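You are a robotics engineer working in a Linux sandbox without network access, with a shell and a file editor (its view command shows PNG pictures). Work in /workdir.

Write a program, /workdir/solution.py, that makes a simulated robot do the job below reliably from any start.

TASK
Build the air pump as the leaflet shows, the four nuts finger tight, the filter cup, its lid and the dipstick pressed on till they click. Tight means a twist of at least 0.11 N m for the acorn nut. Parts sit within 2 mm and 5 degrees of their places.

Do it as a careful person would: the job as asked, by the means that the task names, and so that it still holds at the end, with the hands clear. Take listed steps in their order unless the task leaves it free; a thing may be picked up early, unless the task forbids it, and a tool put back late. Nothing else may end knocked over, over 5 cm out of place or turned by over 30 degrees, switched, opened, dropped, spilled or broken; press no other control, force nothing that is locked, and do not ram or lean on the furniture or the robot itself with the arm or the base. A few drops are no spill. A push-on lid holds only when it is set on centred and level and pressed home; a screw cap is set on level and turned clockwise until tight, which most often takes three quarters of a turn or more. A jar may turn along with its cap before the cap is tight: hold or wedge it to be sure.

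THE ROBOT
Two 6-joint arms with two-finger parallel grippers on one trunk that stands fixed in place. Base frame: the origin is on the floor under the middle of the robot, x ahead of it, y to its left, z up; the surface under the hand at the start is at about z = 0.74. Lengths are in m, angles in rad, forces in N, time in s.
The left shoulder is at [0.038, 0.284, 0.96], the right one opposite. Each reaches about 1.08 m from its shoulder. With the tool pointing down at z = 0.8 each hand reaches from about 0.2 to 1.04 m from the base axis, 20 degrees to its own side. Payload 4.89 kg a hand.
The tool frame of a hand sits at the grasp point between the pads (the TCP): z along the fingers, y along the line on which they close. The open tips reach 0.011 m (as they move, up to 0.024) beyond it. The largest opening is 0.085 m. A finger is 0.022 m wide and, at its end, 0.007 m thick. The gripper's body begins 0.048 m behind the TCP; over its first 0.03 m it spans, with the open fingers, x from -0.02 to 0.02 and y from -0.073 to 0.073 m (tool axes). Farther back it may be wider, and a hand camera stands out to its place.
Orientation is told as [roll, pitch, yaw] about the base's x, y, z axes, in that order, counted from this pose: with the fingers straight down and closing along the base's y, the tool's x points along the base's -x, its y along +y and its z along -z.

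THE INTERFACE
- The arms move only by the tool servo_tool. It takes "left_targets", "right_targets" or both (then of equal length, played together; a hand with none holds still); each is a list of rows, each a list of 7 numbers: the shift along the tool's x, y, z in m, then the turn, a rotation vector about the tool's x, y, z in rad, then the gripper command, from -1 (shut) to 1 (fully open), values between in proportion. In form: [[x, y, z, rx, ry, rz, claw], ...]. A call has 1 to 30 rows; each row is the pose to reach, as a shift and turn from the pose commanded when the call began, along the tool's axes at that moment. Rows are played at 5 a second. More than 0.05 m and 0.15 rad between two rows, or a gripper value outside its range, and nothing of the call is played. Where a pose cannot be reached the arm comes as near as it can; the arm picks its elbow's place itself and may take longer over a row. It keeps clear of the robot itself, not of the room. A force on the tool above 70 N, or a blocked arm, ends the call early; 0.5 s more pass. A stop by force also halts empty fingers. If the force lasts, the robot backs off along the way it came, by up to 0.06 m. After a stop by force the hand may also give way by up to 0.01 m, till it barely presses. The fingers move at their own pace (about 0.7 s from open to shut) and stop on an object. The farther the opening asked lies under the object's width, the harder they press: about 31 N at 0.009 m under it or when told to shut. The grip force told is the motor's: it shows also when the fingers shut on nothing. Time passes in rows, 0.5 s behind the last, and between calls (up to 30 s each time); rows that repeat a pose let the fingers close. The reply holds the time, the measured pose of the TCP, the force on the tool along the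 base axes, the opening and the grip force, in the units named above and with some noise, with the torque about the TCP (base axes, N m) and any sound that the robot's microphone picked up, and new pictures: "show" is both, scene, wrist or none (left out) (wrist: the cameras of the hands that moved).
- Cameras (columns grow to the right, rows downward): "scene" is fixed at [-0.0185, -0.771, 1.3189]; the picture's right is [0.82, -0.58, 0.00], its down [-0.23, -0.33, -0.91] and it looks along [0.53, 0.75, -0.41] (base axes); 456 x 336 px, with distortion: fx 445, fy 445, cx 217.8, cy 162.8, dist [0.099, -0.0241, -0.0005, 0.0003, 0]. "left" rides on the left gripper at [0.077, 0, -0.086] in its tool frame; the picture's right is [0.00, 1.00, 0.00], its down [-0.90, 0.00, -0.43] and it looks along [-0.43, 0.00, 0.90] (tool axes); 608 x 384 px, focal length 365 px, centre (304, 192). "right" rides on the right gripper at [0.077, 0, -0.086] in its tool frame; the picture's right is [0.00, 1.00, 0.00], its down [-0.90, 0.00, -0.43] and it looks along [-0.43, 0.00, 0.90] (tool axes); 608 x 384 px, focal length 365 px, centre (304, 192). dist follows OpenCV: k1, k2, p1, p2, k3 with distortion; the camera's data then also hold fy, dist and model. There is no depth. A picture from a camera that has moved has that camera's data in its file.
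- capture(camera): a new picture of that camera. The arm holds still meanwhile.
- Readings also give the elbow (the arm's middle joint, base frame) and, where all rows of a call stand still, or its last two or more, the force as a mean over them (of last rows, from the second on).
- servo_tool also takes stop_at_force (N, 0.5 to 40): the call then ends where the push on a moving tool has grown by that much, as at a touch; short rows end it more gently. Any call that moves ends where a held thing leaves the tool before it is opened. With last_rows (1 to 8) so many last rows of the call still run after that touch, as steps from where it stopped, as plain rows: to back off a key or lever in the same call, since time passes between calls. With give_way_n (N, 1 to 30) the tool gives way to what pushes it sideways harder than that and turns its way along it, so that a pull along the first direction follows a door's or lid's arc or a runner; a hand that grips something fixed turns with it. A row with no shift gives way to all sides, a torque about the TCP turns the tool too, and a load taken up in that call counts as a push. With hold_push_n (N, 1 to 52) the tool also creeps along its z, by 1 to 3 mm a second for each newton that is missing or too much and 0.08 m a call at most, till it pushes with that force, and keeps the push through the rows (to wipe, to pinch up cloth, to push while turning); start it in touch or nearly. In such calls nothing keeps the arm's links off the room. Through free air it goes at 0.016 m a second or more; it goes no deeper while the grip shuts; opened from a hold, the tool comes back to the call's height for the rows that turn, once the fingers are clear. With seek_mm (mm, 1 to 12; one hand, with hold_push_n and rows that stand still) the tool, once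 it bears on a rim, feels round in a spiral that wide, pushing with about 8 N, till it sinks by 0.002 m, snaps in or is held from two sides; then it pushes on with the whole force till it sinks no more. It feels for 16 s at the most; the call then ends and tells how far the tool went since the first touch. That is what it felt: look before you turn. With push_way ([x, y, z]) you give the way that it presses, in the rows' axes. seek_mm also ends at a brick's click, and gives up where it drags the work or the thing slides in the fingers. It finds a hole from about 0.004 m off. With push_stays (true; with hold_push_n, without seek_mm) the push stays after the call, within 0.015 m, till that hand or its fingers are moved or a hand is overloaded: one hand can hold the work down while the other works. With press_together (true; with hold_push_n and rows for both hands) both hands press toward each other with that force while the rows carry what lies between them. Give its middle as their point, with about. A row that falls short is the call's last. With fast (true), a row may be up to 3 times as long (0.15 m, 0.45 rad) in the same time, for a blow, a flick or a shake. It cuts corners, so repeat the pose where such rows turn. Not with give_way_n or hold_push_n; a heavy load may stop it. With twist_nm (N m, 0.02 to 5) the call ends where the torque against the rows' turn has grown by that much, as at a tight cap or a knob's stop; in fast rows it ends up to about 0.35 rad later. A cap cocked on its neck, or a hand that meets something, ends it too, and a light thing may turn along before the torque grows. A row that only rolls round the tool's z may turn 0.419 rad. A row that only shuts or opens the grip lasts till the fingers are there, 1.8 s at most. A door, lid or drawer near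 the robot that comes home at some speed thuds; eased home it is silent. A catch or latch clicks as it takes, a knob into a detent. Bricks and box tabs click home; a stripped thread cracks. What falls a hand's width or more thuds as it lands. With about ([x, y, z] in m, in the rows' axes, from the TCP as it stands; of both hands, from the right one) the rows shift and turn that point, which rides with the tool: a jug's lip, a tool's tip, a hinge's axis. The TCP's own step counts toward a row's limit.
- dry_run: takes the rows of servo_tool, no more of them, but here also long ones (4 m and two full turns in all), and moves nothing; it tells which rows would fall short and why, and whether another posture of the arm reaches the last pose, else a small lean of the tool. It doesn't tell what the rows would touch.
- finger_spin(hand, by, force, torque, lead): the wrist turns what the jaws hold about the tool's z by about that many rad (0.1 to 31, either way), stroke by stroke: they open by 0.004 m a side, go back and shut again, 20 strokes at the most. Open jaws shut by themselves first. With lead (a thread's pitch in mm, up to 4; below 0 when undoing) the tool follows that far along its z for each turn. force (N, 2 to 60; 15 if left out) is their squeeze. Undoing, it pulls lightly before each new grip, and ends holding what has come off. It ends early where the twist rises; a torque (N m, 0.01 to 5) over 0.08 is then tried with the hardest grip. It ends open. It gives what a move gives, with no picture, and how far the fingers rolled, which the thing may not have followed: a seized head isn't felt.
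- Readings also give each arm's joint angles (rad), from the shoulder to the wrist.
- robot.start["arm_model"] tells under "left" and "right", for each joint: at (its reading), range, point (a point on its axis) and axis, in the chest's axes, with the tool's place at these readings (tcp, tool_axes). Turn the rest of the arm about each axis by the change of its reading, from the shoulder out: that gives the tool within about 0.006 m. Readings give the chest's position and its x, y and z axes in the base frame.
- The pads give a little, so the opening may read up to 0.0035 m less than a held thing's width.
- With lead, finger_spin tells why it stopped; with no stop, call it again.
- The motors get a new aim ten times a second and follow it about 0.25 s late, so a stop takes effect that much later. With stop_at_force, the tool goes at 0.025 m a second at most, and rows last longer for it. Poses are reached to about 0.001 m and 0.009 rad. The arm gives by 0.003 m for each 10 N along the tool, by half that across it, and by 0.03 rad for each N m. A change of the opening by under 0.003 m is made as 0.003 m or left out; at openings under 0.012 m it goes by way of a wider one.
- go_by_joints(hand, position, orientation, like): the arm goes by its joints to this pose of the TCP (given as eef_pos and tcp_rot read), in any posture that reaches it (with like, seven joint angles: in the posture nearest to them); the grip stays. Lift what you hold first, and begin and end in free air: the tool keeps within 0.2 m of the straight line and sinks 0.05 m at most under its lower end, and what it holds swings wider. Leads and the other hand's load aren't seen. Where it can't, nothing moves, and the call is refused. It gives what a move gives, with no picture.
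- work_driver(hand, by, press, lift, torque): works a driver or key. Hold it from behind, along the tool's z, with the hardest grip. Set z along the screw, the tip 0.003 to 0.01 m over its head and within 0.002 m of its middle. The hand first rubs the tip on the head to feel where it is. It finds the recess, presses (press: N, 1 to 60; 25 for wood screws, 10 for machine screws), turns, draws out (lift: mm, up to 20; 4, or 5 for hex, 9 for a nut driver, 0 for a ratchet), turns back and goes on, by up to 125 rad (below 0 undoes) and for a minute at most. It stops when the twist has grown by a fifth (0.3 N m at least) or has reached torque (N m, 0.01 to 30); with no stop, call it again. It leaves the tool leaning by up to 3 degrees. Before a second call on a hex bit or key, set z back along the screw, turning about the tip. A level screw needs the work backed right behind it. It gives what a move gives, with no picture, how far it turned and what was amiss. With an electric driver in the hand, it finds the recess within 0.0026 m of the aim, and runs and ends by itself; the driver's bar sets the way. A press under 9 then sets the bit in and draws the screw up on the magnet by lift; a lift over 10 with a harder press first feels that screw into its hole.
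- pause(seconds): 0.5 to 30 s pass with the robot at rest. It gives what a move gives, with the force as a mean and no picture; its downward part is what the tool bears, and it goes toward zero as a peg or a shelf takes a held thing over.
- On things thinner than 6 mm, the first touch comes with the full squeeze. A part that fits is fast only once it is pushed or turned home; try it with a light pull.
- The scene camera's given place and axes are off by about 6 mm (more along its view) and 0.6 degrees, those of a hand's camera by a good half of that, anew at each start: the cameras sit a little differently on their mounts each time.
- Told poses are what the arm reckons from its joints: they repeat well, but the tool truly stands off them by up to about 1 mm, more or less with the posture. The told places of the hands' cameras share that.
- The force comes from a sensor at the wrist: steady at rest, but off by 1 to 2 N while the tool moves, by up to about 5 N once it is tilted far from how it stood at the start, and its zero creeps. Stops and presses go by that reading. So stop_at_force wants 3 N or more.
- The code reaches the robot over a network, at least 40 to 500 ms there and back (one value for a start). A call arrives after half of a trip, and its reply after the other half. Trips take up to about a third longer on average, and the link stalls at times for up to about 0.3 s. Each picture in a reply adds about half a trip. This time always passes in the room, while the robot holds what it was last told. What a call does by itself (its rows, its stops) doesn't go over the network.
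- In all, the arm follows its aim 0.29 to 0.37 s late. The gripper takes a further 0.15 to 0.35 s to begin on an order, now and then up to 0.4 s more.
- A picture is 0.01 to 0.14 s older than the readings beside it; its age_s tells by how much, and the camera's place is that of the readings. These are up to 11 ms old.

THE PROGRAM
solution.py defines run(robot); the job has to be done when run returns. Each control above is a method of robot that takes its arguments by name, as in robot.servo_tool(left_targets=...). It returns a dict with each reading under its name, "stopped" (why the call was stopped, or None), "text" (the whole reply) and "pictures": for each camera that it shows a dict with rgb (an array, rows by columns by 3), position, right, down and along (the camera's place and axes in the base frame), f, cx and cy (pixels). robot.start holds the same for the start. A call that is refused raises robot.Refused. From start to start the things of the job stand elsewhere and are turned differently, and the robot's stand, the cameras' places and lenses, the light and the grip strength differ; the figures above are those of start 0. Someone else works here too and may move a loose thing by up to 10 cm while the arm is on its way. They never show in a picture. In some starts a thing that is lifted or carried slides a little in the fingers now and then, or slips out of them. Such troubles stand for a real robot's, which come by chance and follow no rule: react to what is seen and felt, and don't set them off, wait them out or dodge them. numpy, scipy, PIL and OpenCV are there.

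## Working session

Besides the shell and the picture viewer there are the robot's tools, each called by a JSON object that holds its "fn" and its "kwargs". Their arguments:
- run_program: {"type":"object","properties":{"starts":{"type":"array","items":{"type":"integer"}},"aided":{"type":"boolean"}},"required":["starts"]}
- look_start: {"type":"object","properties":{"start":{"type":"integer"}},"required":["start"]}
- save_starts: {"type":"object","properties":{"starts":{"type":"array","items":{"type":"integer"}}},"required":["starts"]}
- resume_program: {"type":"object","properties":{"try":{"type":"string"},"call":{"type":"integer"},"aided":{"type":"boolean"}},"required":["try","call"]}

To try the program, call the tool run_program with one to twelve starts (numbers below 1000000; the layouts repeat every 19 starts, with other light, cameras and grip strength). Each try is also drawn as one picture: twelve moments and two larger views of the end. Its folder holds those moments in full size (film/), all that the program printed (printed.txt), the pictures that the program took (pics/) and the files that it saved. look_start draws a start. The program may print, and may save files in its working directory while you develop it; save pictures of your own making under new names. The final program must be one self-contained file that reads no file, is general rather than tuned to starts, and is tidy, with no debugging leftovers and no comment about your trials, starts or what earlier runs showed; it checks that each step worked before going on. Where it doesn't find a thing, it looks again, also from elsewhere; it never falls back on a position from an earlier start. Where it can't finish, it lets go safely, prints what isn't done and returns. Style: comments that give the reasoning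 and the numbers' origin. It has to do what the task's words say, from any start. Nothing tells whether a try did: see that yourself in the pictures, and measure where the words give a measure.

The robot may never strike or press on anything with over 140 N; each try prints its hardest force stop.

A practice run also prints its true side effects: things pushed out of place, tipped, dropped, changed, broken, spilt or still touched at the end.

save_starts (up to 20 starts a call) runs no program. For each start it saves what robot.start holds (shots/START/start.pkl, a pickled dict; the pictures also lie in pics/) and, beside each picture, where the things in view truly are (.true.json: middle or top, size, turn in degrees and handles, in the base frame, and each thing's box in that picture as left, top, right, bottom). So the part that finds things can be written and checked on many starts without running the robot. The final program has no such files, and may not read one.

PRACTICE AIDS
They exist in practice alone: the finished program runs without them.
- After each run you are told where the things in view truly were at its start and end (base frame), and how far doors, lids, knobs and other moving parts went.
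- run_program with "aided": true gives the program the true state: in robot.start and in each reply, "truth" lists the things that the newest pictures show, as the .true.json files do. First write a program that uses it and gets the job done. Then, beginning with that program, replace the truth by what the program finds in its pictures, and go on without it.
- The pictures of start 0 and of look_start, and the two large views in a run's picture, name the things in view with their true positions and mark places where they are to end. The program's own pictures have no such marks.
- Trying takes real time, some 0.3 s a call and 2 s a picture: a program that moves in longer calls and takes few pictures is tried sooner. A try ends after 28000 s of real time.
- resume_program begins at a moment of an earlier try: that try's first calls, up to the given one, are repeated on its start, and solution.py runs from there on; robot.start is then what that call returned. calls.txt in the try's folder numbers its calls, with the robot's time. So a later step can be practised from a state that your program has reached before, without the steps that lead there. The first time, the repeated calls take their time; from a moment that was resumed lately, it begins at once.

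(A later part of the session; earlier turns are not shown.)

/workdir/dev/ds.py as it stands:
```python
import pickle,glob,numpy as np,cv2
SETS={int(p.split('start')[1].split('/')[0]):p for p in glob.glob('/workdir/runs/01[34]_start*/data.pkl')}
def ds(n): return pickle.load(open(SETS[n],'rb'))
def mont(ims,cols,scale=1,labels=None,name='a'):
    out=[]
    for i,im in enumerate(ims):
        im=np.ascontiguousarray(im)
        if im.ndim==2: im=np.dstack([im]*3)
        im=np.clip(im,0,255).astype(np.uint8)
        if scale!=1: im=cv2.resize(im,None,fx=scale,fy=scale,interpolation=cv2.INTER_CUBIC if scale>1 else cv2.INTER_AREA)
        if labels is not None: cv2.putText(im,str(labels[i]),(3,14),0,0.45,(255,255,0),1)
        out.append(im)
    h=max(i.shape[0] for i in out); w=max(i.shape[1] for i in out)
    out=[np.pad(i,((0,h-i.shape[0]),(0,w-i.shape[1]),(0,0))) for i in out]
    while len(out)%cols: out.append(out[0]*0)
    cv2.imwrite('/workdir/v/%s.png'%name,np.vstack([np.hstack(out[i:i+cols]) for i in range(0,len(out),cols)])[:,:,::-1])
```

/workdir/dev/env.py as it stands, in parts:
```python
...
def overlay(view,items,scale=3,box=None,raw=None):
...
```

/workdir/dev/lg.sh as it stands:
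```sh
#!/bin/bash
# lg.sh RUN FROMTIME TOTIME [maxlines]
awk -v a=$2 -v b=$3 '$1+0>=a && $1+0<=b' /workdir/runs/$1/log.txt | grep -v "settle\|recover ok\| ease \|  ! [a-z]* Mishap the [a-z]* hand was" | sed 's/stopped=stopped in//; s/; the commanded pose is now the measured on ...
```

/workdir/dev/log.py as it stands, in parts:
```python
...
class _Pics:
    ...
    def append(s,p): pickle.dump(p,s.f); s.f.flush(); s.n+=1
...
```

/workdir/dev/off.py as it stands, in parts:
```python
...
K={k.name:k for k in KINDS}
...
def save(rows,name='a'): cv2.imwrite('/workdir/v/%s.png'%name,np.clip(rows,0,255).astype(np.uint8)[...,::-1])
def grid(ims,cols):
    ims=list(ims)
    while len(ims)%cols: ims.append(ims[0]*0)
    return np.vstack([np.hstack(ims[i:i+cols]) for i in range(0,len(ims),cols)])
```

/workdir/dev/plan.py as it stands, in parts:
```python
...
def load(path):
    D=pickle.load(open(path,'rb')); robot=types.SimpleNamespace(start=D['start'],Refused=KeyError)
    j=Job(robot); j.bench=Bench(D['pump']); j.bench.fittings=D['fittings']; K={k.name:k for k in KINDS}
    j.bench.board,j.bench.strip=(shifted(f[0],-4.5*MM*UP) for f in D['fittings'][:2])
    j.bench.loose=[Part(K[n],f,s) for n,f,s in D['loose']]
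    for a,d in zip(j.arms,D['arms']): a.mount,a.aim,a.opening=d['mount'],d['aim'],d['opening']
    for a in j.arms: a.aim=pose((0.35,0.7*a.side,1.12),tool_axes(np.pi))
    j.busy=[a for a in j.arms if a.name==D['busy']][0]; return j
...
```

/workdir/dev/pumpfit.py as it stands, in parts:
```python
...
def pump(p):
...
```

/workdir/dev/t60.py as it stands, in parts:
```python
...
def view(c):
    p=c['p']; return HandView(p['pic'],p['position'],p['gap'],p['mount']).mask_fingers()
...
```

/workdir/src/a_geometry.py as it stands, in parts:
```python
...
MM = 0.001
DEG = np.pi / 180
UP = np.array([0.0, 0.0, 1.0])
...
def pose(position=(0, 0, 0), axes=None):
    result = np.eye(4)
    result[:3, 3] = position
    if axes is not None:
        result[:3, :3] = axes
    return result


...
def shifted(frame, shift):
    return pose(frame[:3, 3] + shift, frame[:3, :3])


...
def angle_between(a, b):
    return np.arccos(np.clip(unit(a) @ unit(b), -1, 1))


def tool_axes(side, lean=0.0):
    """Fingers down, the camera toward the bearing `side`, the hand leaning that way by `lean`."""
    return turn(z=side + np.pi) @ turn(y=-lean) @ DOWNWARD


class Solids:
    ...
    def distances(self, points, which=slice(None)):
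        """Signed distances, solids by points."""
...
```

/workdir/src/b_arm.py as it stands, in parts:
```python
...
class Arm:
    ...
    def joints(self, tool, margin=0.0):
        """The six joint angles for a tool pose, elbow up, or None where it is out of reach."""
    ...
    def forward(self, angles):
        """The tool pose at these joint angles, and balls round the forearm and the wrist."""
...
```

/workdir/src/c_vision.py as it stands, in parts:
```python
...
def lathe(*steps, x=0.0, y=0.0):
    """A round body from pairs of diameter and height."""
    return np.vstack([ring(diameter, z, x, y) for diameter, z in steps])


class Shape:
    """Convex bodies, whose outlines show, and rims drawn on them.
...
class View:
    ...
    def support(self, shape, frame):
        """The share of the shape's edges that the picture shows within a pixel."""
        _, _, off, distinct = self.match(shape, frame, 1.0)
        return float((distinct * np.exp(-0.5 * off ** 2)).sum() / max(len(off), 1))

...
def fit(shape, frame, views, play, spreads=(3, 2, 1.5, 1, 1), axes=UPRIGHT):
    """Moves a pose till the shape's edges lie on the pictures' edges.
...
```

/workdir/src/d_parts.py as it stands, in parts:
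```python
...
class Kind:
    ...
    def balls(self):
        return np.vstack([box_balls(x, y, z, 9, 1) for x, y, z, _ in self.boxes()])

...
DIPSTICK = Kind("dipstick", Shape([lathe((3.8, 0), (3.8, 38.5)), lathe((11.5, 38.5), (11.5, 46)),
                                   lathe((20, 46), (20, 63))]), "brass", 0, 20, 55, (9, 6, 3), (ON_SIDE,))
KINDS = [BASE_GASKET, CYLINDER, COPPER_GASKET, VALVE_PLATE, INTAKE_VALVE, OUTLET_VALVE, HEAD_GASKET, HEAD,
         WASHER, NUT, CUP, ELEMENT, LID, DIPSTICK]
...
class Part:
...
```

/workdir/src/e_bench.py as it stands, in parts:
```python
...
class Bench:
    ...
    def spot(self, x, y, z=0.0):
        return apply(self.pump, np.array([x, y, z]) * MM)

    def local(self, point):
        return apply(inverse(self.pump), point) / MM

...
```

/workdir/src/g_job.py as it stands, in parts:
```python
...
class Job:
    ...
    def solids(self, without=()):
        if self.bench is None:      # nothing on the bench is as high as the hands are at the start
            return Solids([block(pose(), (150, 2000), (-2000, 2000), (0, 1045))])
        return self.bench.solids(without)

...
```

```bash
cd /workdir/dev && cat > t61.py <<'E'
from t60 import *
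W=[('198',133),('207',138),('201',75),('201',76),('198',75),('204',82),('204',37),('196',67)]
ims=[]
for r,n in W:
    c=[c for c in A if c['r'][-3:]==r and c['n']==n][0]; kind=K[c['kind']]; v=view(c)
    f=shifted(c['f0'],c['d']-c['bias'])
    box=240 if kind is DIPSTICK else 120
    ims.append(overlay(v,[(kind.shape,f)],360/box,box,c['p']['pic']['rgb']))
save(grid(ims,4))
E
python3 t61.py
```

```text
(no output)
```

View /workdir/v/a.png

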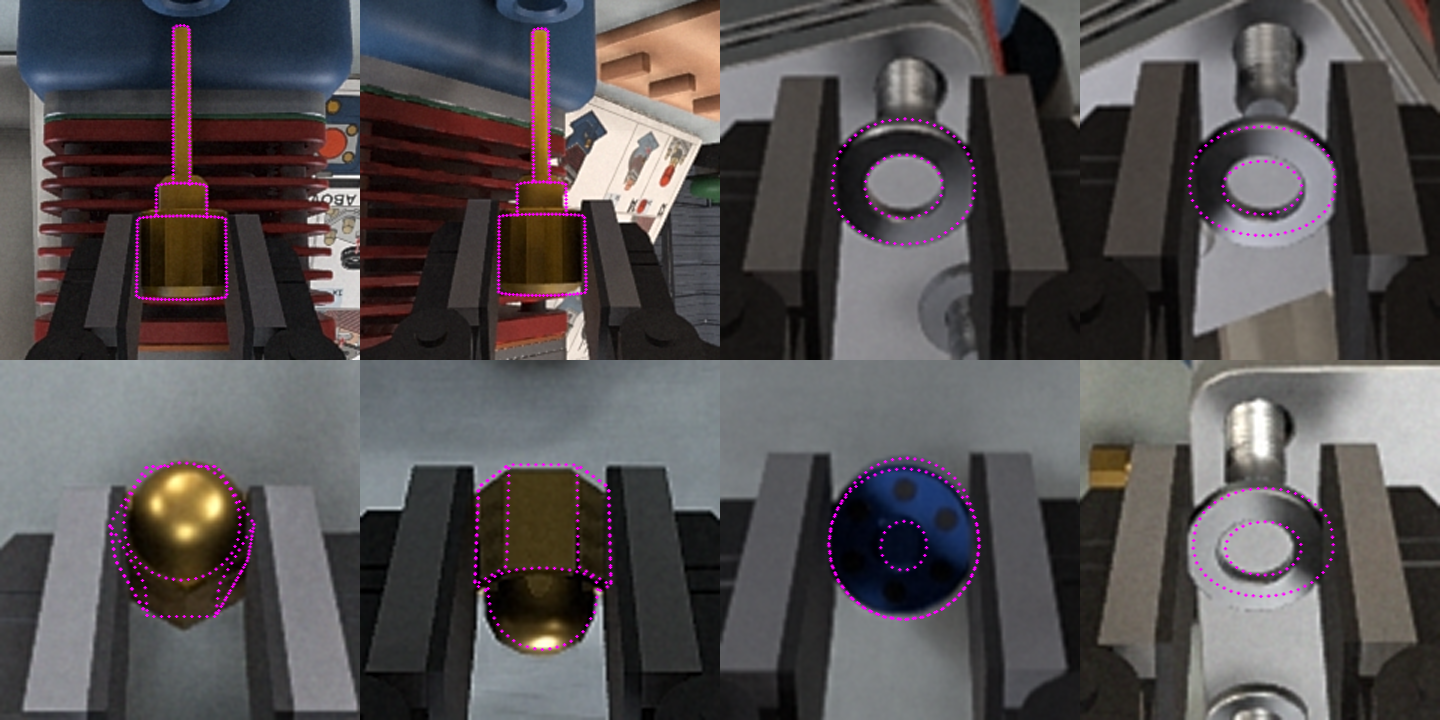

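```bash
cd /workdir/dev && cat > t62.py <<'E'
from t60 import *
C=[c for c in A if c['kind']=='dipstick' and c['first'] and c['r'][-3:]!='111']
S=[(view(c),shifted(c['f0'],c['d']-c['bias'])) for c in C]; print(len(S))
def build(p): return Shape([lathe((p['rod'],0),(p['rod'],p['a'])),lathe((p['collar'],p['a']),(p['collar'],p['b'])),lathe((p['knob'],p['b']),(p['knob'],p['top']))])
par=dict(rod=3.8,a=38.5,collar=11.5,b=46,knob=20,top=63)
def sc(p):
    s=build(p); return np.mean([v.support(s,fit(s,f,[v],(.0003,.0003,.0003,.003,.003,.003),(2,1.5,1,1))) for v,f in S])
for it in range(2):
  for k in par:
    ds=np.arange(-1.5,1.6,.5)*(1 if it==0 else .4); s=[sc({**par,k:par[k]+d}) for d in ds]; par[k]=round(par[k]+ds[np.argmax(s)],2); print(k,np.round(s,3),par[k])
E
OMP_NUM_THREADS=1 python3 t62.py
cat > t63.py <<'E'
from t60 import *
for c in A:
    kind=K[c['kind']]; d=(c['d']-c['bias'])/MM
    if kind.width>50 or not c['first']: continue
    if np.linalg.norm(d)>2.0 or abs(c['tilt']-angle_between(c['f0'][:3,2],UP)/DEG)>4: print(c['r'][-3:],c['n'],kind.name,d.round(1),'tool',(d@c['tool'][:3,:3]).round(1),'tilt %.0f -> %d'%(angle_between(c['f0'][:3,2],UP)/DEG,c['tilt']))
E
python3 t63.py
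```

```text
6
rod [0.43 0.5  0.55 0.65 0.62 0.49 0.4 ] 3.8
a [0.61 0.63 0.63 0.65 0.63 0.61 0.6 ] 38.5
collar [0.63 0.65 0.66 0.65 0.62 0.59 0.58] 11.0
b [0.66 0.68 0.7  0.66 0.62 0.62 0.61] 45.5
knob [0.68 0.69 0.7  0.7  0.69 0.68 0.68] 20.0
top [0.7  0.64 0.67 0.7  0.65 0.65 0.66] 63.0
rod [0.59 0.63 0.67 0.7  0.7  0.68 0.64] 4.0
a [0.7  0.71 0.71 0.7  0.69 0.68 0.66] 38.1
collar [0.7  0.7  0.71 0.71 0.71 0.7  0.69] 11.0
b [0.68 0.7  0.71 0.71 0.69 0.67 0.65] 45.5
knob [0.7  0.71 0.71 0.71 0.71 0.71 0.71] 20.0
top [0.66 0.69 0.7  0.71 0.69 0.66 0.66] 63.0
104 81 acorn nut [ 0.3  0.3 -2.3] tool [-0.7  0.3  2.2] tilt 0 -> 0
104 84 acorn nut [-0.1 -0.5 -2.3] tool [-0.4 -0.6  2.3] tilt 0 -> 0
104 87 acorn nut [ 0.1 -0.7 -1.9] tool [-0.5 -0.7  1.9] tilt 0 -> 0
104 96 acorn nut [ 0.9 -0.7 -2. ] tool [-1.3 -0.5  1.8] tilt 0 -> 0
t96 39 outlet valve [-0.5 -0.9  2.7] tool [ 1.3  0.5 -2.5] tilt 0 -> 0
t98 39 outlet valve [-0.6 -0.2  2.4] tool [ 0.2  0.6 -2.4] tilt 0 -> 0
t98 79 acorn nut [ 0.4  0.4 -2.7] tool [ 0.  -0.6  2.7] tilt 90 -> 90
168 84 acorn nut [ 2.  -1.7  0.7] tool [-2.3 -0.5  1.4] tilt 0 -> 3
168 116 acorn nut [-1.1  1.8  0. ] tool [-1.5 -1.   1.1] tilt 0 -> 1
168 142 acorn nut [ 0.3 -0.1  2.2] tool [ 1.7  0.3 -1.4] tilt 0 -> 1
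196 76 washer [-0.5 -0.7  0.9] tool [ 0.7  0.1 -1.1] tilt 0 -> 179
196 79 washer [ 0.6 -0.6  0.8] tool [ 0.8 -0.4 -0.8] tilt 0 -> 179
198 75 acorn nut [-2.1  1.6 -0.9] tool [ 0.8 -0.6  2.7] tilt 0 -> 4
201 75 washer [ 0.2 -0.2  2. ] tool [-0.3 -0.1 -2. ] tilt 0 -> 1
207 113 acorn nut [ 0.5 -0.5 -2.2] tool [0.7 0.  2.2] tilt 0 -> 4
208 72 acorn nut [ 0.6  2.5 -0.9] tool [0.7 0.6 2.5] tilt 0 -> 10
```

```bash
cd /workdir && grep -n "=====" runs/029_start201/log.txt | tail -4; t=$(grep "===== washer" runs/029_start201/log.txt | tail -1 | awk '{print $1}'); bash dev/lg.sh 029_start201 $t 99999 42 200
```

```text
135:  513.1 ===== washer calls 212
150:  548.3 ===== washer calls 230
165:  581.4 ===== washer calls 247
180:  613.0 ===== washer calls 263
 613.0 seen_on #63 off [0.1 -0.5 -0.2] tilt 0.1 seat:err[0.8 0.5 -0.1] tilt0 
 613.0 ===== washer calls 263
 613.0 choose left pinch straight=False cost 5.8 open 23 pick [46.5 -216.5 35.1] side90 lean8 place [45. -201.2 45.1] side90 lean8 [3.1s]
 621.1 update #64 [46.8 -210.3 9. ] yaw0 tilt0.0 score 0.92 err[1.2 0.2 0.4] tilt0 
 621.1 choose left pinch straight=False cost 5.8 open 23 pick [46.8 -216.3 35.1] side90 lean8 place [45. -201.2 45.1] side90 lean8 [2.4s]
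 628.0 update #65 [46.7 -210.8 9.4] yaw0 tilt0.0 score 0.85 err[1.2 -0.3 0.8] tilt0 
 632.0 feel True by 8.4 -> [47.4 -217.3 34.5] F[-0.6 0.5 0. ] 
 634.2 play {'hold_push_n': 4} F[-1.1 1.5 4.1] at [47.6 -217.2 34.5] 
 636.3 note left row 1 (left hand): the held thing left the tool at [47.9 -217.2 36.9] gap 6.1 
 636.3 grip ask 6.8 gap 6.1 force 0 
 639.3 grip ask 12.1 gap 12.0 force 0 
 640.7 choose left pinch straight=False cost 5.8 open 23 pick [43.7 -216. 35.5] side60 lean8 place [42. -200.4 45.1] side60 lean8 [2.6s]
 647.3 update #66 [47.6 -210.3 9. ] yaw0 tilt0.0 score 0.85 err[1. 0.2 0.4] tilt0 
 647.3 choose left pinch straight=False cost 5.8 open 23 pick [44.6 -215.5 35.1] side60 lean8 place [42. -200.4 45.1] side60 lean8 [2.5s]
 655.5 update #67 [47.3 -210.4 9.2] yaw0 tilt0.0 score 0.81 err[0.7 0.1 0.6] tilt0 
 660.6 feel True by 8.4 -> [44.7 -216.2 34.4] F[-1.5 -0.1 0.1] 
 662.8 play {'hold_push_n': 4} F[-1.8 0.7 3.8] at [44.8 -216. 34.4] 
 665.4 grip ask 6.8 gap 6.5 force 0 
 669.2 grip ask 12.5 gap 12.3 force 0 
 670.6 choose left pinch straight=False cost 5.8 open 23 pick [50.3 -215.6 35.3] side120 lean8 place [48. -200.4 45.1] side120 lean8 [2.0s]
 677.6 update #68 [51.3 -213.2 9. ] yaw0 tilt0.0 score 0.93 err[0.7 0.3 0.4] tilt0 
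 677.6 choose left pinch straight=False cost 5.9 open 23 pick [48.3 -218.4 35.1] side-120 lean8 place [42. -200.4 45.1] side-120 lean8 [2.0s]
 687.7 update #69 [51.4 -212.7 9.2] yaw0 tilt0.0 score 0.92 err[0.8 0.8 0.6] tilt0 
 691.9 feel True by 8.4 -> [48.4 -217.8 34.6] F[-0.9 0.6 0.5] 
 694.1 play {'hold_push_n': 4} F[-2. 1.3 4.7] at [48.7 -218. 34.4] 
 696.3 note left row 1 (left hand): the held thing left the tool at [48.6 -218.3 37.1] gap 6.5 
 696.3 grip ask 6.8 gap 6.5 force 0 
 699.3 grip ask 12.5 gap 12.3 force 0 
 700.7 choose left pinch straight=False cost 5.9 open 23 pick [57.2 -214.2 35.3] side165 lean8 place [50.8 -196.8 45.1] side165 lean8 [2.1s]
 706.8 update #70 [51.9 -213.3 9. ] yaw0 tilt0.0 score 0.90 err[0.3 0.2 0.4] tilt0 
 706.8 choose left pinch straight=False cost 5.9 open 23 pick [57.7 -214.9 35.1] side165 lean8 place [50.8 -196.8 45.1] side165 lean8 [2.0s]
 715.5 update #71 [52.4 -213.5 9.4] yaw0 tilt0.0 score 0.87 err[0.8 -0. 0.7] tilt0 
 719.7 feel True by 8.4 -> [58.2 -215.5 34.5] F[0.3 1.6 0.6] 
 721.9 play {'hold_push_n': 4} F[-0.3 2.3 3.9] at [58.2 -215.6 34.4] 
 723.9 grip ask 6.8 gap 16.3 force 26 
 731.3 in_fingers #72 moved(tool) [-0.1 0.1 -0. ] rot [-0. -0.2 -0. ] support 0.76 (was 0.73) err[1.4 0.4 0.6] tilt0 
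 734.8 feel True by 20.0 -> [51.2 -196.9 44.9] F[0.4 1.8 1.5] 
 736.4 grip ask 23.3 gap 23.2 force 0 
 737.6 put_down [45. -195.2 19. ] yaw-0 tilt0.0 
 737.6 choose left straight=True cost 1.3 open 29 pick [45. -195.2 37. ] side135 lean0 place [-19.5 31. 207.5] side150 lean0 
 743.3 update #73 [44.5 -195. 19. ] yaw0 tilt0.0 score 0.93 err[0.9 0.5 0.4] tilt0 
 743.3 choose left straight=True cost 1.3 open 29 pick [44.5 -195. 37. ] side150 lean0 place [-19.5 31. 207.5] side165 lean0 
```

```bash
cd /workdir && t=$(grep "===== washer" runs/029_start196/log.txt | head -1 | awk '{print $1}'); bash dev/lg.sh 029_start196 $t 99999 110 190 | grep -v "choose\|bring at\|grip ask 2" | head -75
```

```text
 500.6 seen_on #51 off [0.7 -0. -0.6] tilt 0.4 seat:err[-1.2 0.5 0.3] tilt0 
 500.6 ===== washer calls 209
 506.0 update #52 [45. -144.8 19. ] yaw0 tilt0.0 score 0.90 err[-0.2 -0. -0. ] tilt0 
 511.6 update #53 [45.3 -144.9 19.1] yaw0 tilt0.0 score 0.91 err[0.1 -0.1 0.1] tilt0 
 517.8 feel False by 11.0 -> [44.8 -144.6 36.4] F[0.2 -0.5 0.1] 
 519.4 grip ask 6.8 gap 16.7 force 21 
 528.7 in_fingers #54 moved(tool) [-0.2 -0. -0.1] rot [-0. -1.2 -0. ] support 0.68 (was 0.60) err[0.2 0.4 -1. ] tilt2 
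 531.8 feel False by 13.8 -> [19.4 30.8 207.3] F[-0.3 0. 3.1] 
 531.8 lower True lacking -0.5 goal over seat 7.0 
 537.5 seen_on #55 off [-0.1 -0.1 0.8] tilt 0.1 seat:err[0.3 -0.2 -0.5] tilt0 
 537.5 ===== washer calls 229
 543.0 update #56 [45. -195. 19.] yaw0 tilt0.0 score 0.96 err[-0.2 -0.2 -0. ] tilt0 
 548.7 update #57 [45.3 -194.9 19.1] yaw0 tilt0.0 score 0.92 err[0.1 -0.1 0.1] tilt0 
 555.0 feel False by 11.0 -> [44.7 -195.2 36.9] F[0.2 -0.3 0. ] 
 556.7 grip ask 6.8 gap 16.7 force 22 
 564.9 in_fingers #58 moved(tool) [0. 0. 0.] rot [0. 0.2 -0. ] support 0.72 (was 0.72) err[0.5 -0.1 0. ] tilt1 
 567.9 feel False by 13.0 -> [-19.7 -31.2 207.4] F[-0.1 -0.1 0.3] 
 567.9 lower True lacking -0.9 goal over seat 7.0 
 574.0 seen_on #59 off [-0. 0.1 1.1] tilt 0.0 seat:err[0.3 -0.2 -0.5] tilt0 
 574.0 ===== washer calls 249
 580.6 update #60 [45. -244.9 19. ] yaw0 tilt0.0 score 0.95 err[-0.2 -0.1 -0. ] tilt0 
 588.2 update #61 [45.5 -244.9 19.2] yaw0 tilt0.0 score 0.90 err[0.3 -0.1 0.1] tilt0 
 591.0 feel False by 11.0 -> [45.5 -244.8 37.2] F[-0.2 -0.5 0.1] 
 592.6 grip ask 6.8 gap 16.7 force 21 
 600.9 in_fingers #62 moved(tool) [0.1 -0. 0. ] rot [0. 0.3 -0. ] support 0.70 (was 0.70) err[0.6 0.5 -0. ] tilt2 
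 607.3 feel False by 14.7 -> [19.8 -31.5 207.2] F[0.4 -0.3 1.2] 
 607.3 lower True lacking -0.7 goal over seat 6.0 
 613.3 seen_on #63 off [0.1 0.5 0.4] tilt 0.1 seat:err[0.3 -0.2 -0.5] tilt0 
 613.3 ===== washer calls 269
 620.0 update #64 [44.8 -294.8 19. ] yaw0 tilt0.0 score 0.94 err[-0.5 -0.1 -0. ] tilt0 
 629.5 update #65 [45.1 -295.2 19.2] yaw0 tilt0.0 score 0.90 err[-0.2 -0.5 0.2] tilt0 
 632.5 feel False by 11.0 -> [45.6 -295.3 37.3] F[0. -0.7 0.3] 
 634.0 grip ask 6.8 gap 16.7 force 21 
 644.6 in_fingers #66 moved(tool) [-0.1 -0. -0.9] rot [-0. 9.3 0. ] support 0.61 (was 0.26) err[-0.6 -0.1 -2.1] tilt3 
 648.1 in_fingers #67 moved(tool) [-0.1 0.1 0. ] rot [0. 0.6 0. ] support 0.57 (was 0.54) err[-0.7 -0.7 -2.1] tilt12 
 654.9 feel True by 15.1 -> [-19.5 33.1 208.4] F[0.1 -1.2 0.6] 
 656.3 feel True by 3.4 -> [-19.6 33.2 208.4] F[-0.1 -1.1 0.5] 
 662.1 note left row 6 (left hand): it sank and bears again, or is held from two sides at [-18.7 32.8 208.7] gap 16.4 
 662.1 play {'hold_push_n': 10, 'seek_mm': 3} F[-2.1 -0.7 0.9] at [-18.7 32.8 208.7] | the left tool went since the first touch: [0.0009, -0.0006, 0.0002] | stopped in row 6 (left hand): it 
 663.4 lower False lacking 2.1 goal over seat 6.0 
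 667.7 in_fingers #68 moved(tool) [-0. 0. 0.] rot [0. 0.5 0. ] support 0.56 (was 0.55) err[-0.4 -1.2 -1.9] tilt12 
 670.9 feel True by 15.2 -> [-19.4 33.8 208.7] F[-0.1 -1. 0.5] 
 672.2 feel True by 3.7 -> [-19.4 33.8 208.7] F[-0.3 -1. 0.8] 
 678.1 note left row 6 (left hand): it sank and bears again, or is held from two sides at [-19.1 32.8 208.7] gap 16.4 
 678.1 play {'hold_push_n': 10, 'seek_mm': 3} F[-1.3 0. 1. ] at [-19.1 32.8 208.7] | the left tool went since the first touch: [0.0005, -0.001, 0.0002] | stopped in row 6 (left hand): it san
 679.4 lower False lacking 2.1 goal over seat 6.0 
 689.0 in_fingers #69 moved(tool) [0.2 -0. 0.4] rot [-0. 7.6 0. ] support 0.66 (was 0.55) err[0.8 -1. -2. ] tilt13 
 695.9 feel False by 20.0 -> [47.7 -293.4 45.5] F[0.1 -0.8 -0.7] 
 698.5 put_down [45.1 -295.2 19.2] yaw0 tilt0.0 
 704.7 ! update Mishap the washer is not where it was
 715.6 update #71 [60.1 -306.1 9. ] yaw0 tilt0.0 score 0.92 err[-0.2 0.6 -0. ] tilt180 
 726.6 update #72 [60.2 -306.5 9.2] yaw0 tilt0.0 score 0.89 err[-0.1 0.3 0.2] tilt180 
 734.1 feel True by 8.4 -> [60.1 -312.5 33.8] F[0. -0.7 0.6] 
 736.3 play {'hold_push_n': 4} F[-0.3 -0.5 3.6] at [60.2 -312.6 33.8] | hardest press of base, trunk or arm so far: 77 N 
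 737.8 grip ask 6.8 gap 16.4 force 20 
 740.2 note left row 7 (left hand): the held thing left the tool at [60.1 -312.6 36.5] gap 7.7 
 743.1 grip ask 13.7 gap 13.6 force 0 
 744.4 trace from [60.1 -312.7 36.6]
 766.3 recognise #[73] washer [62.9 -307. 9. ] yaw0 tilt0.0 0.99 err[-0.3 -0.2 -0. ] tilt180 
 766.3 trace False 
 771.3 update #74 [63.2 -306.9 9. ] yaw0 tilt0.0 score 0.95 err[-0.1 -0.1 -0. ] tilt180 
 777.4 update #75 [63.3 -306.6 9.2] yaw0 tilt0.0 score 0.89 err[0.1 0.2 0.1] tilt180 
 783.7 feel True by 8.4 -> [69. -303.3 34. ] F[-0.4 -0.7 0.7] 
 785.9 play {'hold_push_n': 4} F[-0.9 -0.8 3. ] at [69.1 -303.3 34. ] | hardest press of base, trunk or arm so far: 77 N 
 787.4 grip ask 6.8 gap 16.4 force 20 
 795.4 in_fingers #76 moved(tool) [-0.1 -0.1 -0. ] rot [-0. -0.1 0. ] support 0.79 (was 0.77) err[0.6 1. -0.8] tilt179 
 799.1 feel True by 20.0 -> [47.8 -289.5 44.4] F[-0.3 -0.1 0.4] 
 802.2 put_down [44.7 -295. 19. ] yaw30 tilt0.0 
 806.2 update #77 [44.6 -295.3 19. ] yaw0 tilt0.0 score 0.94 err[0.4 0.5 -0. ] tilt180 
 811.1 update #78 [44.8 -295. 19.1] yaw0 tilt0.0 score 0.93 err[0.5 0.8 0.1] tilt180 
 814.0 feel False by 11.0 -> [44.6 -295.2 37.3] F[-0.5 -0.7 0.1] 
 815.5 grip ask 6.8 gap 16.7 force 23 
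 825.0 in_fingers #79 moved(tool) [-0.2 -0. -0. ] rot [0. -0.2 0. ] support 0.76 (was 0.73) err[-0.6 1.1 -0.6] tilt179 
 829.2 feel False by 13.5 -> [-19.6 30.8 207.2] F[-0.4 -0.7 1. ] 
 829.2 lower True lacking -1.4 goal over seat 7.0 
```

```bash
cd /workdir && bash dev/lg.sh 029_start201 744 900 40 200; grep -l "hardest press" runs/0*/log.txt runs/0*/calls.txt 2>/dev/null; ls runs/029_start196; grep -n -m3 "hardest" runs/029_start196/*.txt | cut -c1-250
```

```text
 749.1 update #74 [44.8 -195.5 19.2] yaw0 tilt0.0 score 0.92 err[1.2 -0. 0.6] tilt0 
 752.1 feel False by 11.0 -> [44.9 -195.4 37.6] F[-0.3 0.5 -0.3] 
 753.6 grip ask 6.8 gap 16.7 force 26 
 761.6 bring at [-19.5 31. 220.9] side165 lean0 
 762.9 in_fingers #75 moved(tool) [-0.2 -0. -1. ] rot [-0. 11.7 -0. ] support 0.67 (was 0.29) err[0.8 0.1 -1.3] tilt1 
 769.9 feel True by 14.0 -> [-23. 31.4 208.7] F[-0.1 1.4 0.7] 
 771.2 feel True by 3.6 -> [-23. 31.4 208.6] F[-0.2 1.7 0.9] 
 788.8 play {'hold_push_n': 10, 'seek_mm': 3} F[-4.5 -0.5 7.7] at [-23.7 32.8 208.1] | the left tool went since the first touch: [-0.0006, 0.0014, -0.0003] 
 795.3 lower False lacking 1.9 goal over seat 6.0 
 798.5 bring at [-22.6 32.8 219.5] side150 lean12 
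 799.9 in_fingers #76 moved(tool) [-0.8 0. -0.1] rot [-0. 0.7 0. ] support 0.47 (was 0.18) err[2.2 -0.5 -3.8] tilt11 
 803.3 feel True by 14.0 -> [-23.4 33.3 207.9] F[-0.1 1.7 1. ] 
 803.3 lower True lacking 0.6 goal over seat 7.0 
 805.4 grip ask 23.7 gap 23.2 force 0 
 823.2 seen_on #79 False seat:err[2.7 -0.6 -8.1] tilt58 
 832.1 feel True by 24.4 -> [-19.7 30.8 221.7] F[-0.3 1.2 2.3] 
 833.3 tamp done 
 850.3 seen_on #82 False seat:err[2.7 -0.6 -8.1] tilt58 
 850.3 ! confirm Mishap the washer is not on its seat
 853.4 grip ask 16.4 gap 16.3 force 0 
 854.7 trace from [-19.5 31. 183.5]
 872.4 seen_on #85 False seat:err[2.7 -0.6 -8.1] tilt58 
 877.6 recognise #[86] washer [-17.6 -28.8 195.4] yaw0 tilt0.0 0.78 err[1.7 2.6 11.8] tilt0 
 877.6 trace False [1.3s]
 877.6 choose left straight=True cost 1.2 open 29 pick [-17.6 -28.8 213.4] side-150 lean0 place [-19.5 31. 207.5] side-150 lean0 
 883.4 ! update Mishap the washer is not where it was
 887.4 grip ask 22.3 gap 22.4 force 0 
 888.7 trace from [-17.6 -28.8 196.2]
runs/029_start196/log.txt
runs/029_start198/log.txt
bench.pkl
calls.txt
film
film.png
log.txt
pics
pics.pkl
printed.txt
solution.py
states.pkl
runs/029_start196/log.txt:225:  736.3 play {'hold_push_n': 4} F[-0.3 -0.5  3.6] at [  60.2 -312.6   33.8] left joints allow a turn about the tool's z of: [2.094, -3.84] | hardest press of base, trunk or arm so far: 77 N 
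runs/029_start196/log.txt:240:  785.9 play {'hold_push_n': 4} F[-0.9 -0.8  3. ] at [  69.1 -303.3   34. ] right joints allow a turn about the tool's z of: [3.491, -2.443] | hardest press of base, trunk or arm so far: 77 N 
runs/029_start196/log.txt:452: 1950.3 play {'hold_push_n': 14} F[-2.  -1.7 13.9] at [  0.8   4.  210.2] right joints allow a turn about the tool's z of: [4.014, -1.92] | hardest press of base, trunk or arm so far: 77 N 
```

```bash
cd /workdir && grep -n "hardest" runs/029_start198/log.txt | cut -c1-250 | head -3; grep -n "hold_push" runs/029_start198/log.txt | cut -c1-60 | head; head -5 runs/029_start196/calls.txt | cut -c1-300; sed -n 100,103p runs/029_start196/calls.txt | cut -c1-300; grep -n "hold_push" runs/029_start196/log.txt | cut -c1-80 | head -4; bash dev/lg.sh 029_start196 694 737 30 200
```

```text
196:  636.7 play {'hold_push_n': 4} F[-0.9  0.3  0.7] at [  52.4 -217.2   37.3] left joints allow a turn about the tool's z of: [2.793, -3.142] | the left forearm leant on something, up to 78 N | hardest press of base, trunk or arm so far: 78 N | sto
207:  664.1 play {'hold_push_n': 4} F[ 0.1 -0.3  3.2] at [  44.  -218.8   34. ] left joints allow a turn about the tool's z of: [2.269, -3.665] | hardest press of base, trunk or arm so far: 78 N | stops so far: 1 
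427: 1891.5 play {'hold_push_n': 14} F[-1.4 -0.9 13.7] at [  0.3   3.7 207. ] right joints allow a turn about the tool's z of: [3.665, -2.269] | hardest press of base, trunk or arm so far: 78 N | stops so far: 1 
77:  333.0 play {'hold_push_n': 10, 'seek_mm': 3} F[0.8 1.6 
196:  636.7 play {'hold_push_n': 4} F[-0.9  0.3  0.7] at [  
207:  664.1 play {'hold_push_n': 4} F[ 0.1 -0.3  3.2] at [  
427: 1891.5 play {'hold_push_n': 14} F[-1.4 -0.9 13.7] at [ 
428: 1893.6 play {'hold_push_n': 23} F[-0.1 -0.2 22.9] at [ 
429: 1895.8 play {'hold_push_n': 34} F[-4.8 -1.  33.5] at [ 
433: 1916.5 play {'hold_push_n': 14} F[-0.9 -0.7 14.5] at [ 
435: 1918.6 play {'hold_push_n': 23} F[-2.2 -2.7 22.4] at [ 
468: 2012.9 play {'hold_push_n': 10, 'seek_mm': 3} F[-0.7  1
487: 2081.0 play {'hold_push_n': 10, 'seek_mm': 3} F[-0.8  1
1 4.6 s servo_tool
2 7.2 s servo_tool
3 8.5 s servo_tool
4 12.5 s servo_tool
5 13.9 s servo_tool
100 264.3 s servo_tool
101 267.6 s servo_tool
102 269.0 s servo_tool
103 270.1 s servo_tool
195:  662.1 play {'hold_push_n': 10, 'seek_mm': 3} F[-2.1 -0.7  0.9] at [-18.7  
204:  678.1 play {'hold_push_n': 10, 'seek_mm': 3} F[-1.3  0.   1. ] at [-19.1  
225:  736.3 play {'hold_push_n': 4} F[-0.3 -0.5  3.6] at [  60.2 -312.6   33.8] 
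240:  785.9 play {'hold_push_n': 4} F[-0.9 -0.8  3. ] at [  69.1 -303.3   34. ] 
 695.9 feel False by 20.0 -> [47.7 -293.4 45.5] F[0.1 -0.8 -0.7] 
 697.4 grip ask 23.7 gap 23.6 force 0 
 698.5 put_down [45.1 -295.2 19.2] yaw0 tilt0.0 
 698.5 choose left straight=True cost 1.6 open 29 pick [44.4 -292.6 37. ] side105 lean9 place [-20.8 33.3 208.3] side120 lean9 
 704.7 ! update Mishap the washer is not where it was
 708.2 grip ask 29.6 gap 29.5 force 0 
 709.6 choose left pinch straight=False cost 6.7 open 23 pick [60.4 -312.4 35.1] side90 lean8 place [44.7 -301. 45.1] side90 lean8 [2.3s]
 715.6 update #71 [60.1 -306.1 9. ] yaw0 tilt0.0 score 0.92 err[-0.2 0.6 -0. ] tilt180 
 715.6 choose left pinch straight=False cost 6.7 open 23 pick [60.1 -312.2 35.1] side90 lean8 place [44.7 -301. 45.1] side90 lean8 [2.8s]
 726.6 update #72 [60.2 -306.5 9.2] yaw0 tilt0.0 score 0.89 err[-0.1 0.3 0.2] tilt180 
 734.1 feel True by 8.4 -> [60.1 -312.5 33.8] F[0. -0.7 0.6] 
 736.3 play {'hold_push_n': 4} F[-0.3 -0.5 3.6] at [60.2 -312.6 33.8] | hardest press of base, trunk or arm so far: 77 N 
```

```bash
cd /workdir && sed -n 186,210p runs/029_start198/log.txt | cut -c1-520 | sed 's/  */ /g'
```

```text
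 612.6 grip ask 23.9 gap 23.7 force 0 
 617.0 seen_on #63 off [ 0.4 -0.5 -0.2] tilt 0.0 seat:err[-0.6 -1.1 -0.1] tilt0 
 617.0 ===== washer calls 274
 617.0 choose left pinch straight=False cost 5.6 open 23 pick [ 48. -214.9 35.1] side135 lean8 place [ 48.6 -199.4 45.1] side135 lean8 [2.5s]
 624.3 update #64 [ 43.3 -210.1 9. ] yaw0 tilt0.0 score 0.93 err[-0.4 -0.2 0.4] tilt0 
 624.3 choose left pinch straight=False cost 5.6 open 23 pick [ 47.5 -214.4 35.1] side135 lean8 place [ 48.6 -199.4 45.1] side135 lean8 [2.0s]
 630.5 update #65 [ 43.6 -210.6 9.3] yaw0 tilt0.0 score 0.86 err[-0.2 -0.6 0.8] tilt0 
 631.9 settle left [ 0.3 -0.1 0.3] 
 634.7 feel False by 8.4 -> [ 48.3 -215.4 35.5] F[-0.4 0. 0.1] 
 636.7 note left stopped=stopped in row 6 (left hand): the arm was blocked (forearm on something outside); the commanded pose is now the measured one heard=None rolled=None at [ 52.4 -217.2 37.3] gap 23.7 
 636.7 play {'hold_push_n': 4} F[-0.9 0.3 0.7] at [ 52.4 -217.2 37.3] left joints allow a turn about the tool's z of: [2.793, -3.142] | the left forearm leant on something, up to 78 N | hardest press of base, trunk or arm so far: 78 N | stops so far: 1 | stopped in row 6 (left hand): the arm was blocked (forearm on something outside); the commanded pose is now the mea 
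 638.2 grip ask 6.8 gap 7.3 force 0 
 639.5 ease F[-1.6 0.7 -0.3] at [ 52.4 -216.9 37.7] 
 641.1 grip ask 13.3 gap 13.3 force 0 
 642.4 recover ok 
 642.4 choose left pinch straight=False cost 5.6 open 23 pick [ 45.1 -216.4 35.5] side105 lean8 place [ 45.9 -200.9 45.1] side105 lean8 [2.9s]
 649.9 update #66 [ 42.2 -211.7 9. ] yaw0 tilt0.0 score 0.93 err[-0.5 -0.8 0.4] tilt0 
 649.9 choose left pinch straight=False cost 5.6 open 23 pick [ 43.8 -217.5 35.1] side105 lean8 place [ 45.9 -200.9 45.1] side105 lean8 [2.0s]
 657.8 update #67 [ 42.2 -212.2 9.3] yaw0 tilt0.0 score 0.88 err[-0.5 -1.2 0.7] tilt0 
 659.1 settle left [-0.3 0.3 0. ] 
 661.9 feel True by 8.4 -> [ 44. -218.8 34. ] F[ 0.3 -0.4 1.2] 
 664.1 play {'hold_push_n': 4} F[ 0.1 -0.3 3.2] at [ 44. -218.8 34. ] left joints allow a turn about the tool's z of: [2.269, -3.665] | hardest press of base, trunk or arm so far: 78 N | stops so far: 1 
 666.0 grip ask 6.8 gap 16.9 force 22 
 673.3 in_fingers #68 moved(tool) [ 0.1 -0.1 0.1] rot [0. 1.3 0. ] support 0.76 (was 0.67) err[ 0.4 -1.1 0.7] tilt1 
 674.6 settle left [-0. 0.1 -0.4] 
```

```bash
cd /workdir && for s in 193 201 207 204 202 194 208 199 196 198; do grep -H -B3 "fell short\|no free way" runs/029_start$s/log.txt | grep -v "^--" | sed 's/runs.029_start//; s/.log.txt//; s/  */ /g; s/\[ /[/g' | cut -c1-190 | grep -v "  ! \(install\|bring\) Mishap.*short"; done | head -70
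```

```text
193- 699.1 settle left [0.2 -0.3 -0.2] 
193- 700.7 feel False by 12.3 -> [44.5 -292.4 37.6] F[-0.6 -1. 0.5] 
193- 702.3 grip ask 6.8 gap 16.8 force 24 
193: 711.5 ! bring Mishap the left hand fell short
207- 531.9 settle left [0.1 -0.4 0.1] 
207- 533.3 feel False by 11.0 -> [44.4 -245. 36.9] F[0.6 0.2 -0.2] 
207- 534.7 grip ask 6.8 gap 16.7 force 32 
207: 541.2 ! bring Mishap the right hand fell short
207- 573.3 settle left [-0.1 0. 0.1] 
207- 574.6 feel False by 11.0 -> [45.1 -145.3 36.7] F[0.5 -0.4 0.1] 
207- 576.2 grip ask 6.8 gap 16.7 force 31 
207: 582.4 ! bring Mishap the right hand fell short
207- 612.0 settle left [-0.1 -0.1 0.1] 
207- 613.3 feel False by 11.0 -> [45.7 -194.6 36.9] F[0.2 0.4 0. ] 
207- 614.7 grip ask 6.8 gap 16.7 force 30 
207: 621.4 ! bring Mishap the right hand fell short
207- 1934.1 settle left [0.1 -0.2 -0.1] 
207- 1936.2 feel True by 18.7 -> [-120.7 -123.6 26.2] F[-0.5 -0.9 -1.3] 
207- 1937.5 grip ask 10.0 gap 19.7 force 30 
207: 1938.5 ! bring Mishap the right hand has no free way
```

```bash
cd /workdir/dev && cat > t64.py <<'E'
from env import *
import types
K={k.name:k for k in KINDS}
def job(run,state=None):
    D=pickle.load(open('/workdir/runs/%s/bench.pkl'%run,'rb')); robot=types.SimpleNamespace(start=D['start'],Refused=KeyError)
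    S=D if state is None else [s for s in pickle.load(open('/workdir/runs/%s/states.pkl'%run,'rb')) if s['name']==state[0]][state[1]]
    j=Job(robot); j.bench=Bench(D['pump']); j.bench.fittings=D['fittings']
    j.bench.board,j.bench.strip=(shifted(f[0],-4.5*MM*UP) for f in D['fittings'][:2])
    j.bench.loose=[Part(K[n],f,s) for n,f,s in S['loose']]; j.bench.built=[Part(K[n],f) for n,f in S['built']]
    for a,d in zip(j.arms,S['arms']): a.mount,a.aim,a.opening=d['mount'],d['aim'],d['opening']
    j.busy=[a for a in j.arms if a.name==S['busy']][0]; return j
if __name__=='__main__':
  for run,p,side in (('029_start198',(47.5,-214.4,35.1),135),('029_start198',(43.8,-217.5,34),105),('029_start196',(60.1,-312.2,34),90),('029_start201',(57.7,-214.9,35.1),165)):
    j=job(run,('washer',3)); a=j.arms[0]; b=j.bench
    t=pose(b.spot(*p),tool_axes(side*DEG,8*DEG)); q=a.joints(t); balls=a.forward(q)[1]; S=b.solids()
    print(run,'pump',b.pump[:3,3],'q',q)
    d=S.distances(balls[:,:3])-balls[:,3]
    for i in range(len(balls)): print('  ',i,b.local(balls[i,:3]).round(),balls[i,:3],'gap %.0f to solid %d'%(d[:,i].min()/MM,d[:,i].argmin())) if i in(0,3,5,7,8,12,16) or d[:,i].min()<.03 else None
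  print(j.robot.start['arm_model']['left'])
E
python3 t64.py
```

```text
029_start198 pump [0.54 0.08 0.74] q [ 0.63  0.83  1.41  2.38  1.55 -0.16]
   0 [-225.  157.  505.] [0.31 0.24 1.25] gap 330 to solid 11
   3 [-119.   79.  401.] [0.42 0.16 1.14] gap 171 to solid 11
   5 [-48.  28. 331.] [0.49 0.11 1.07] gap 78 to solid 11
   7 [ 23. -24. 261.] [0.56 0.06 1.  ] gap 6 to solid 10
   8 [ 34.  -8. 261.] [0.57 0.07 1.  ] gap 10 to solid 10
   9 [ 12. -39. 261.] [0.55 0.04 1.  ] gap 6 to solid 10
   10 [-11. -70. 261.] [0.53 0.01 1.  ] gap 15 to solid 9
   12 [ -56. -132.  261.] [ 0.48 -0.05  1.  ] gap 63 to solid 9
   16 [  24. -191.  275.] [ 0.56 -0.11  1.02] gap 87 to solid 29
029_start198 pump [0.54 0.08 0.74] q [ 0.61  0.84  1.4   2.34  1.48 -0.69]
   0 [-221.  160.  504.] [0.32 0.24 1.24] gap 328 to solid 11
   3 [-113.   84.  401.] [0.43 0.16 1.14] gap 170 to solid 11
   5 [-41.  33. 332.] [0.5  0.11 1.07] gap 78 to solid 11
   7 [ 31. -18. 263.] [0.57 0.06 1.  ] gap 9 to solid 10
   8 [ 43.  -2. 263.] [0.58 0.08 1.  ] gap 15 to solid 10
   9 [ 20. -33. 263.] [0.56 0.05 1.  ] gap 8 to solid 10
   10 [ -2. -65. 263.] [0.54 0.01 1.  ] gap 16 to solid 9
   12 [ -46. -128.  263.] [ 0.49 -0.05  1.  ] gap 58 to solid 9
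   16 [  35. -185.  274.] [ 0.58 -0.11  1.01] gap 76 to solid 29
029_start196 pump [0.59 0.03 0.74] q [ 0.7   1.24  0.58  1.9   1.46 -0.87]
   0 [-222.  132.  359.] [0.37 0.16 1.1 ] gap 216 to solid 11
   3 [-97.  28. 319.] [0.49 0.06 1.06] gap 84 to solid 11
   5 [-14. -42. 292.] [ 0.58 -0.01  1.03] gap 37 to solid 9
   7 [  70. -112.  265.] [ 0.66 -0.08  1.  ] gap 38 to solid 29
   8 [ 83. -97. 265.] [ 0.67 -0.07  1.  ] gap 26 to solid 29
   12 [ -16. -215.  265.] [ 0.57 -0.18  1.  ] gap 123 to solid 46
   16 [  60. -279.  274.] [ 0.65 -0.25  1.01] gap 52 to solid 29
029_start201 pump [ 0.44 -0.02  0.74] q [0.83 0.89 1.29 2.3  1.65 0.57]
   0 [-158.  195.  487.] [0.28 0.18 1.23] gap 300 to solid 11
   3 [-66.  93. 391.] [0.37 0.07 1.13] gap 149 to solid 11
   5 [ -4.  25. 327.] [0.44 0.01 1.07] gap 72 to solid 11
   7 [ 58. -43. 263.] [ 0.5  -0.06  1.  ] gap 17 to solid 10
   8 [ 73. -29. 263.] [ 0.51 -0.05  1.  ] gap 24 to solid 10
   9 [ 44. -55. 263.] [ 0.48 -0.07  1.  ] gap 14 to solid 10
   10 [ 15. -81. 263.] [ 0.46 -0.1   1.  ] gap 22 to solid 10
   12 [ -42. -133.  263.] [ 0.4  -0.15  1.  ] gap 61 to solid 9
   16 [  25. -206.  275.] [ 0.47 -0.23  1.02] gap 87 to solid 29
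{'at': [0.21625, 0.14905, 0.0, 1.53729, 1.68704, 1.57097, 0.2152], 'range': [[-2.96706, 2.96706], [-1.65806, 1.95477], [0.0, 0.0], [0.03491, 2.86234], [-1.15192, 4.76475], [-2.96706, 2.96706], [-3.05433, 3.05433]], 'point': [[0.06, 0.42, 0.0], [0.0304, 0.2852, 0.0], [0.0304, 0.2852, 0.0], [0.1202, 0.3996, 0.4203], [0.5005, 0.3161, 0.375], [0.4732, 0.192, 0.375], [0.571, 0.1706, 0.2751]], 'axis': [[0.0, 0.0, -1.0], [0.2146, 0.9767, 0.0], [0.0, 0.0, 0.0], [0.2146, 0.9767, 0.0], [-0.2146, -0.9767, 0.0], [0.9767, -0.2146, 0.0005], [-0.0005, -0.0001, 1.0]], 'slides': [False, False, False, False, False, False, False], 'tcp': [0.571, 0.1706, 0.1331], 'tool_axes': [[-1.0, 0.001, -0.0005], [0.001, 1.0, 0.0001], [0.0005, 0.0001, -1.0]]}
```

```bash
cd /workdir && ls runs/029_start198/film runs/029_start198/pics | head -30; python3 -c "
from PIL import Image
import glob
f=sorted(glob.glob('runs/029_start198/film/*'))
print(Image.open(f[0]).size)"
```

```text
runs/029_start198/film:
00_0s.png
01_47s.png
02_103s.png
03_185s.png
04_286s.png
05_440s.png
06_604s.png
07_850s.png
08_1066s.png
09_1357s.png
10_1755s.png
11_2141s.png

runs/029_start198/pics:
000_left.json
000_left.png
000_right.json
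000_right.png
000_scene.json
000_scene.png
004_left.json
004_left.png
006_left.json
006_left.png
009_left.json
009_left.png
012_left.json
012_left.png
017_left.json
(640, 400)
```

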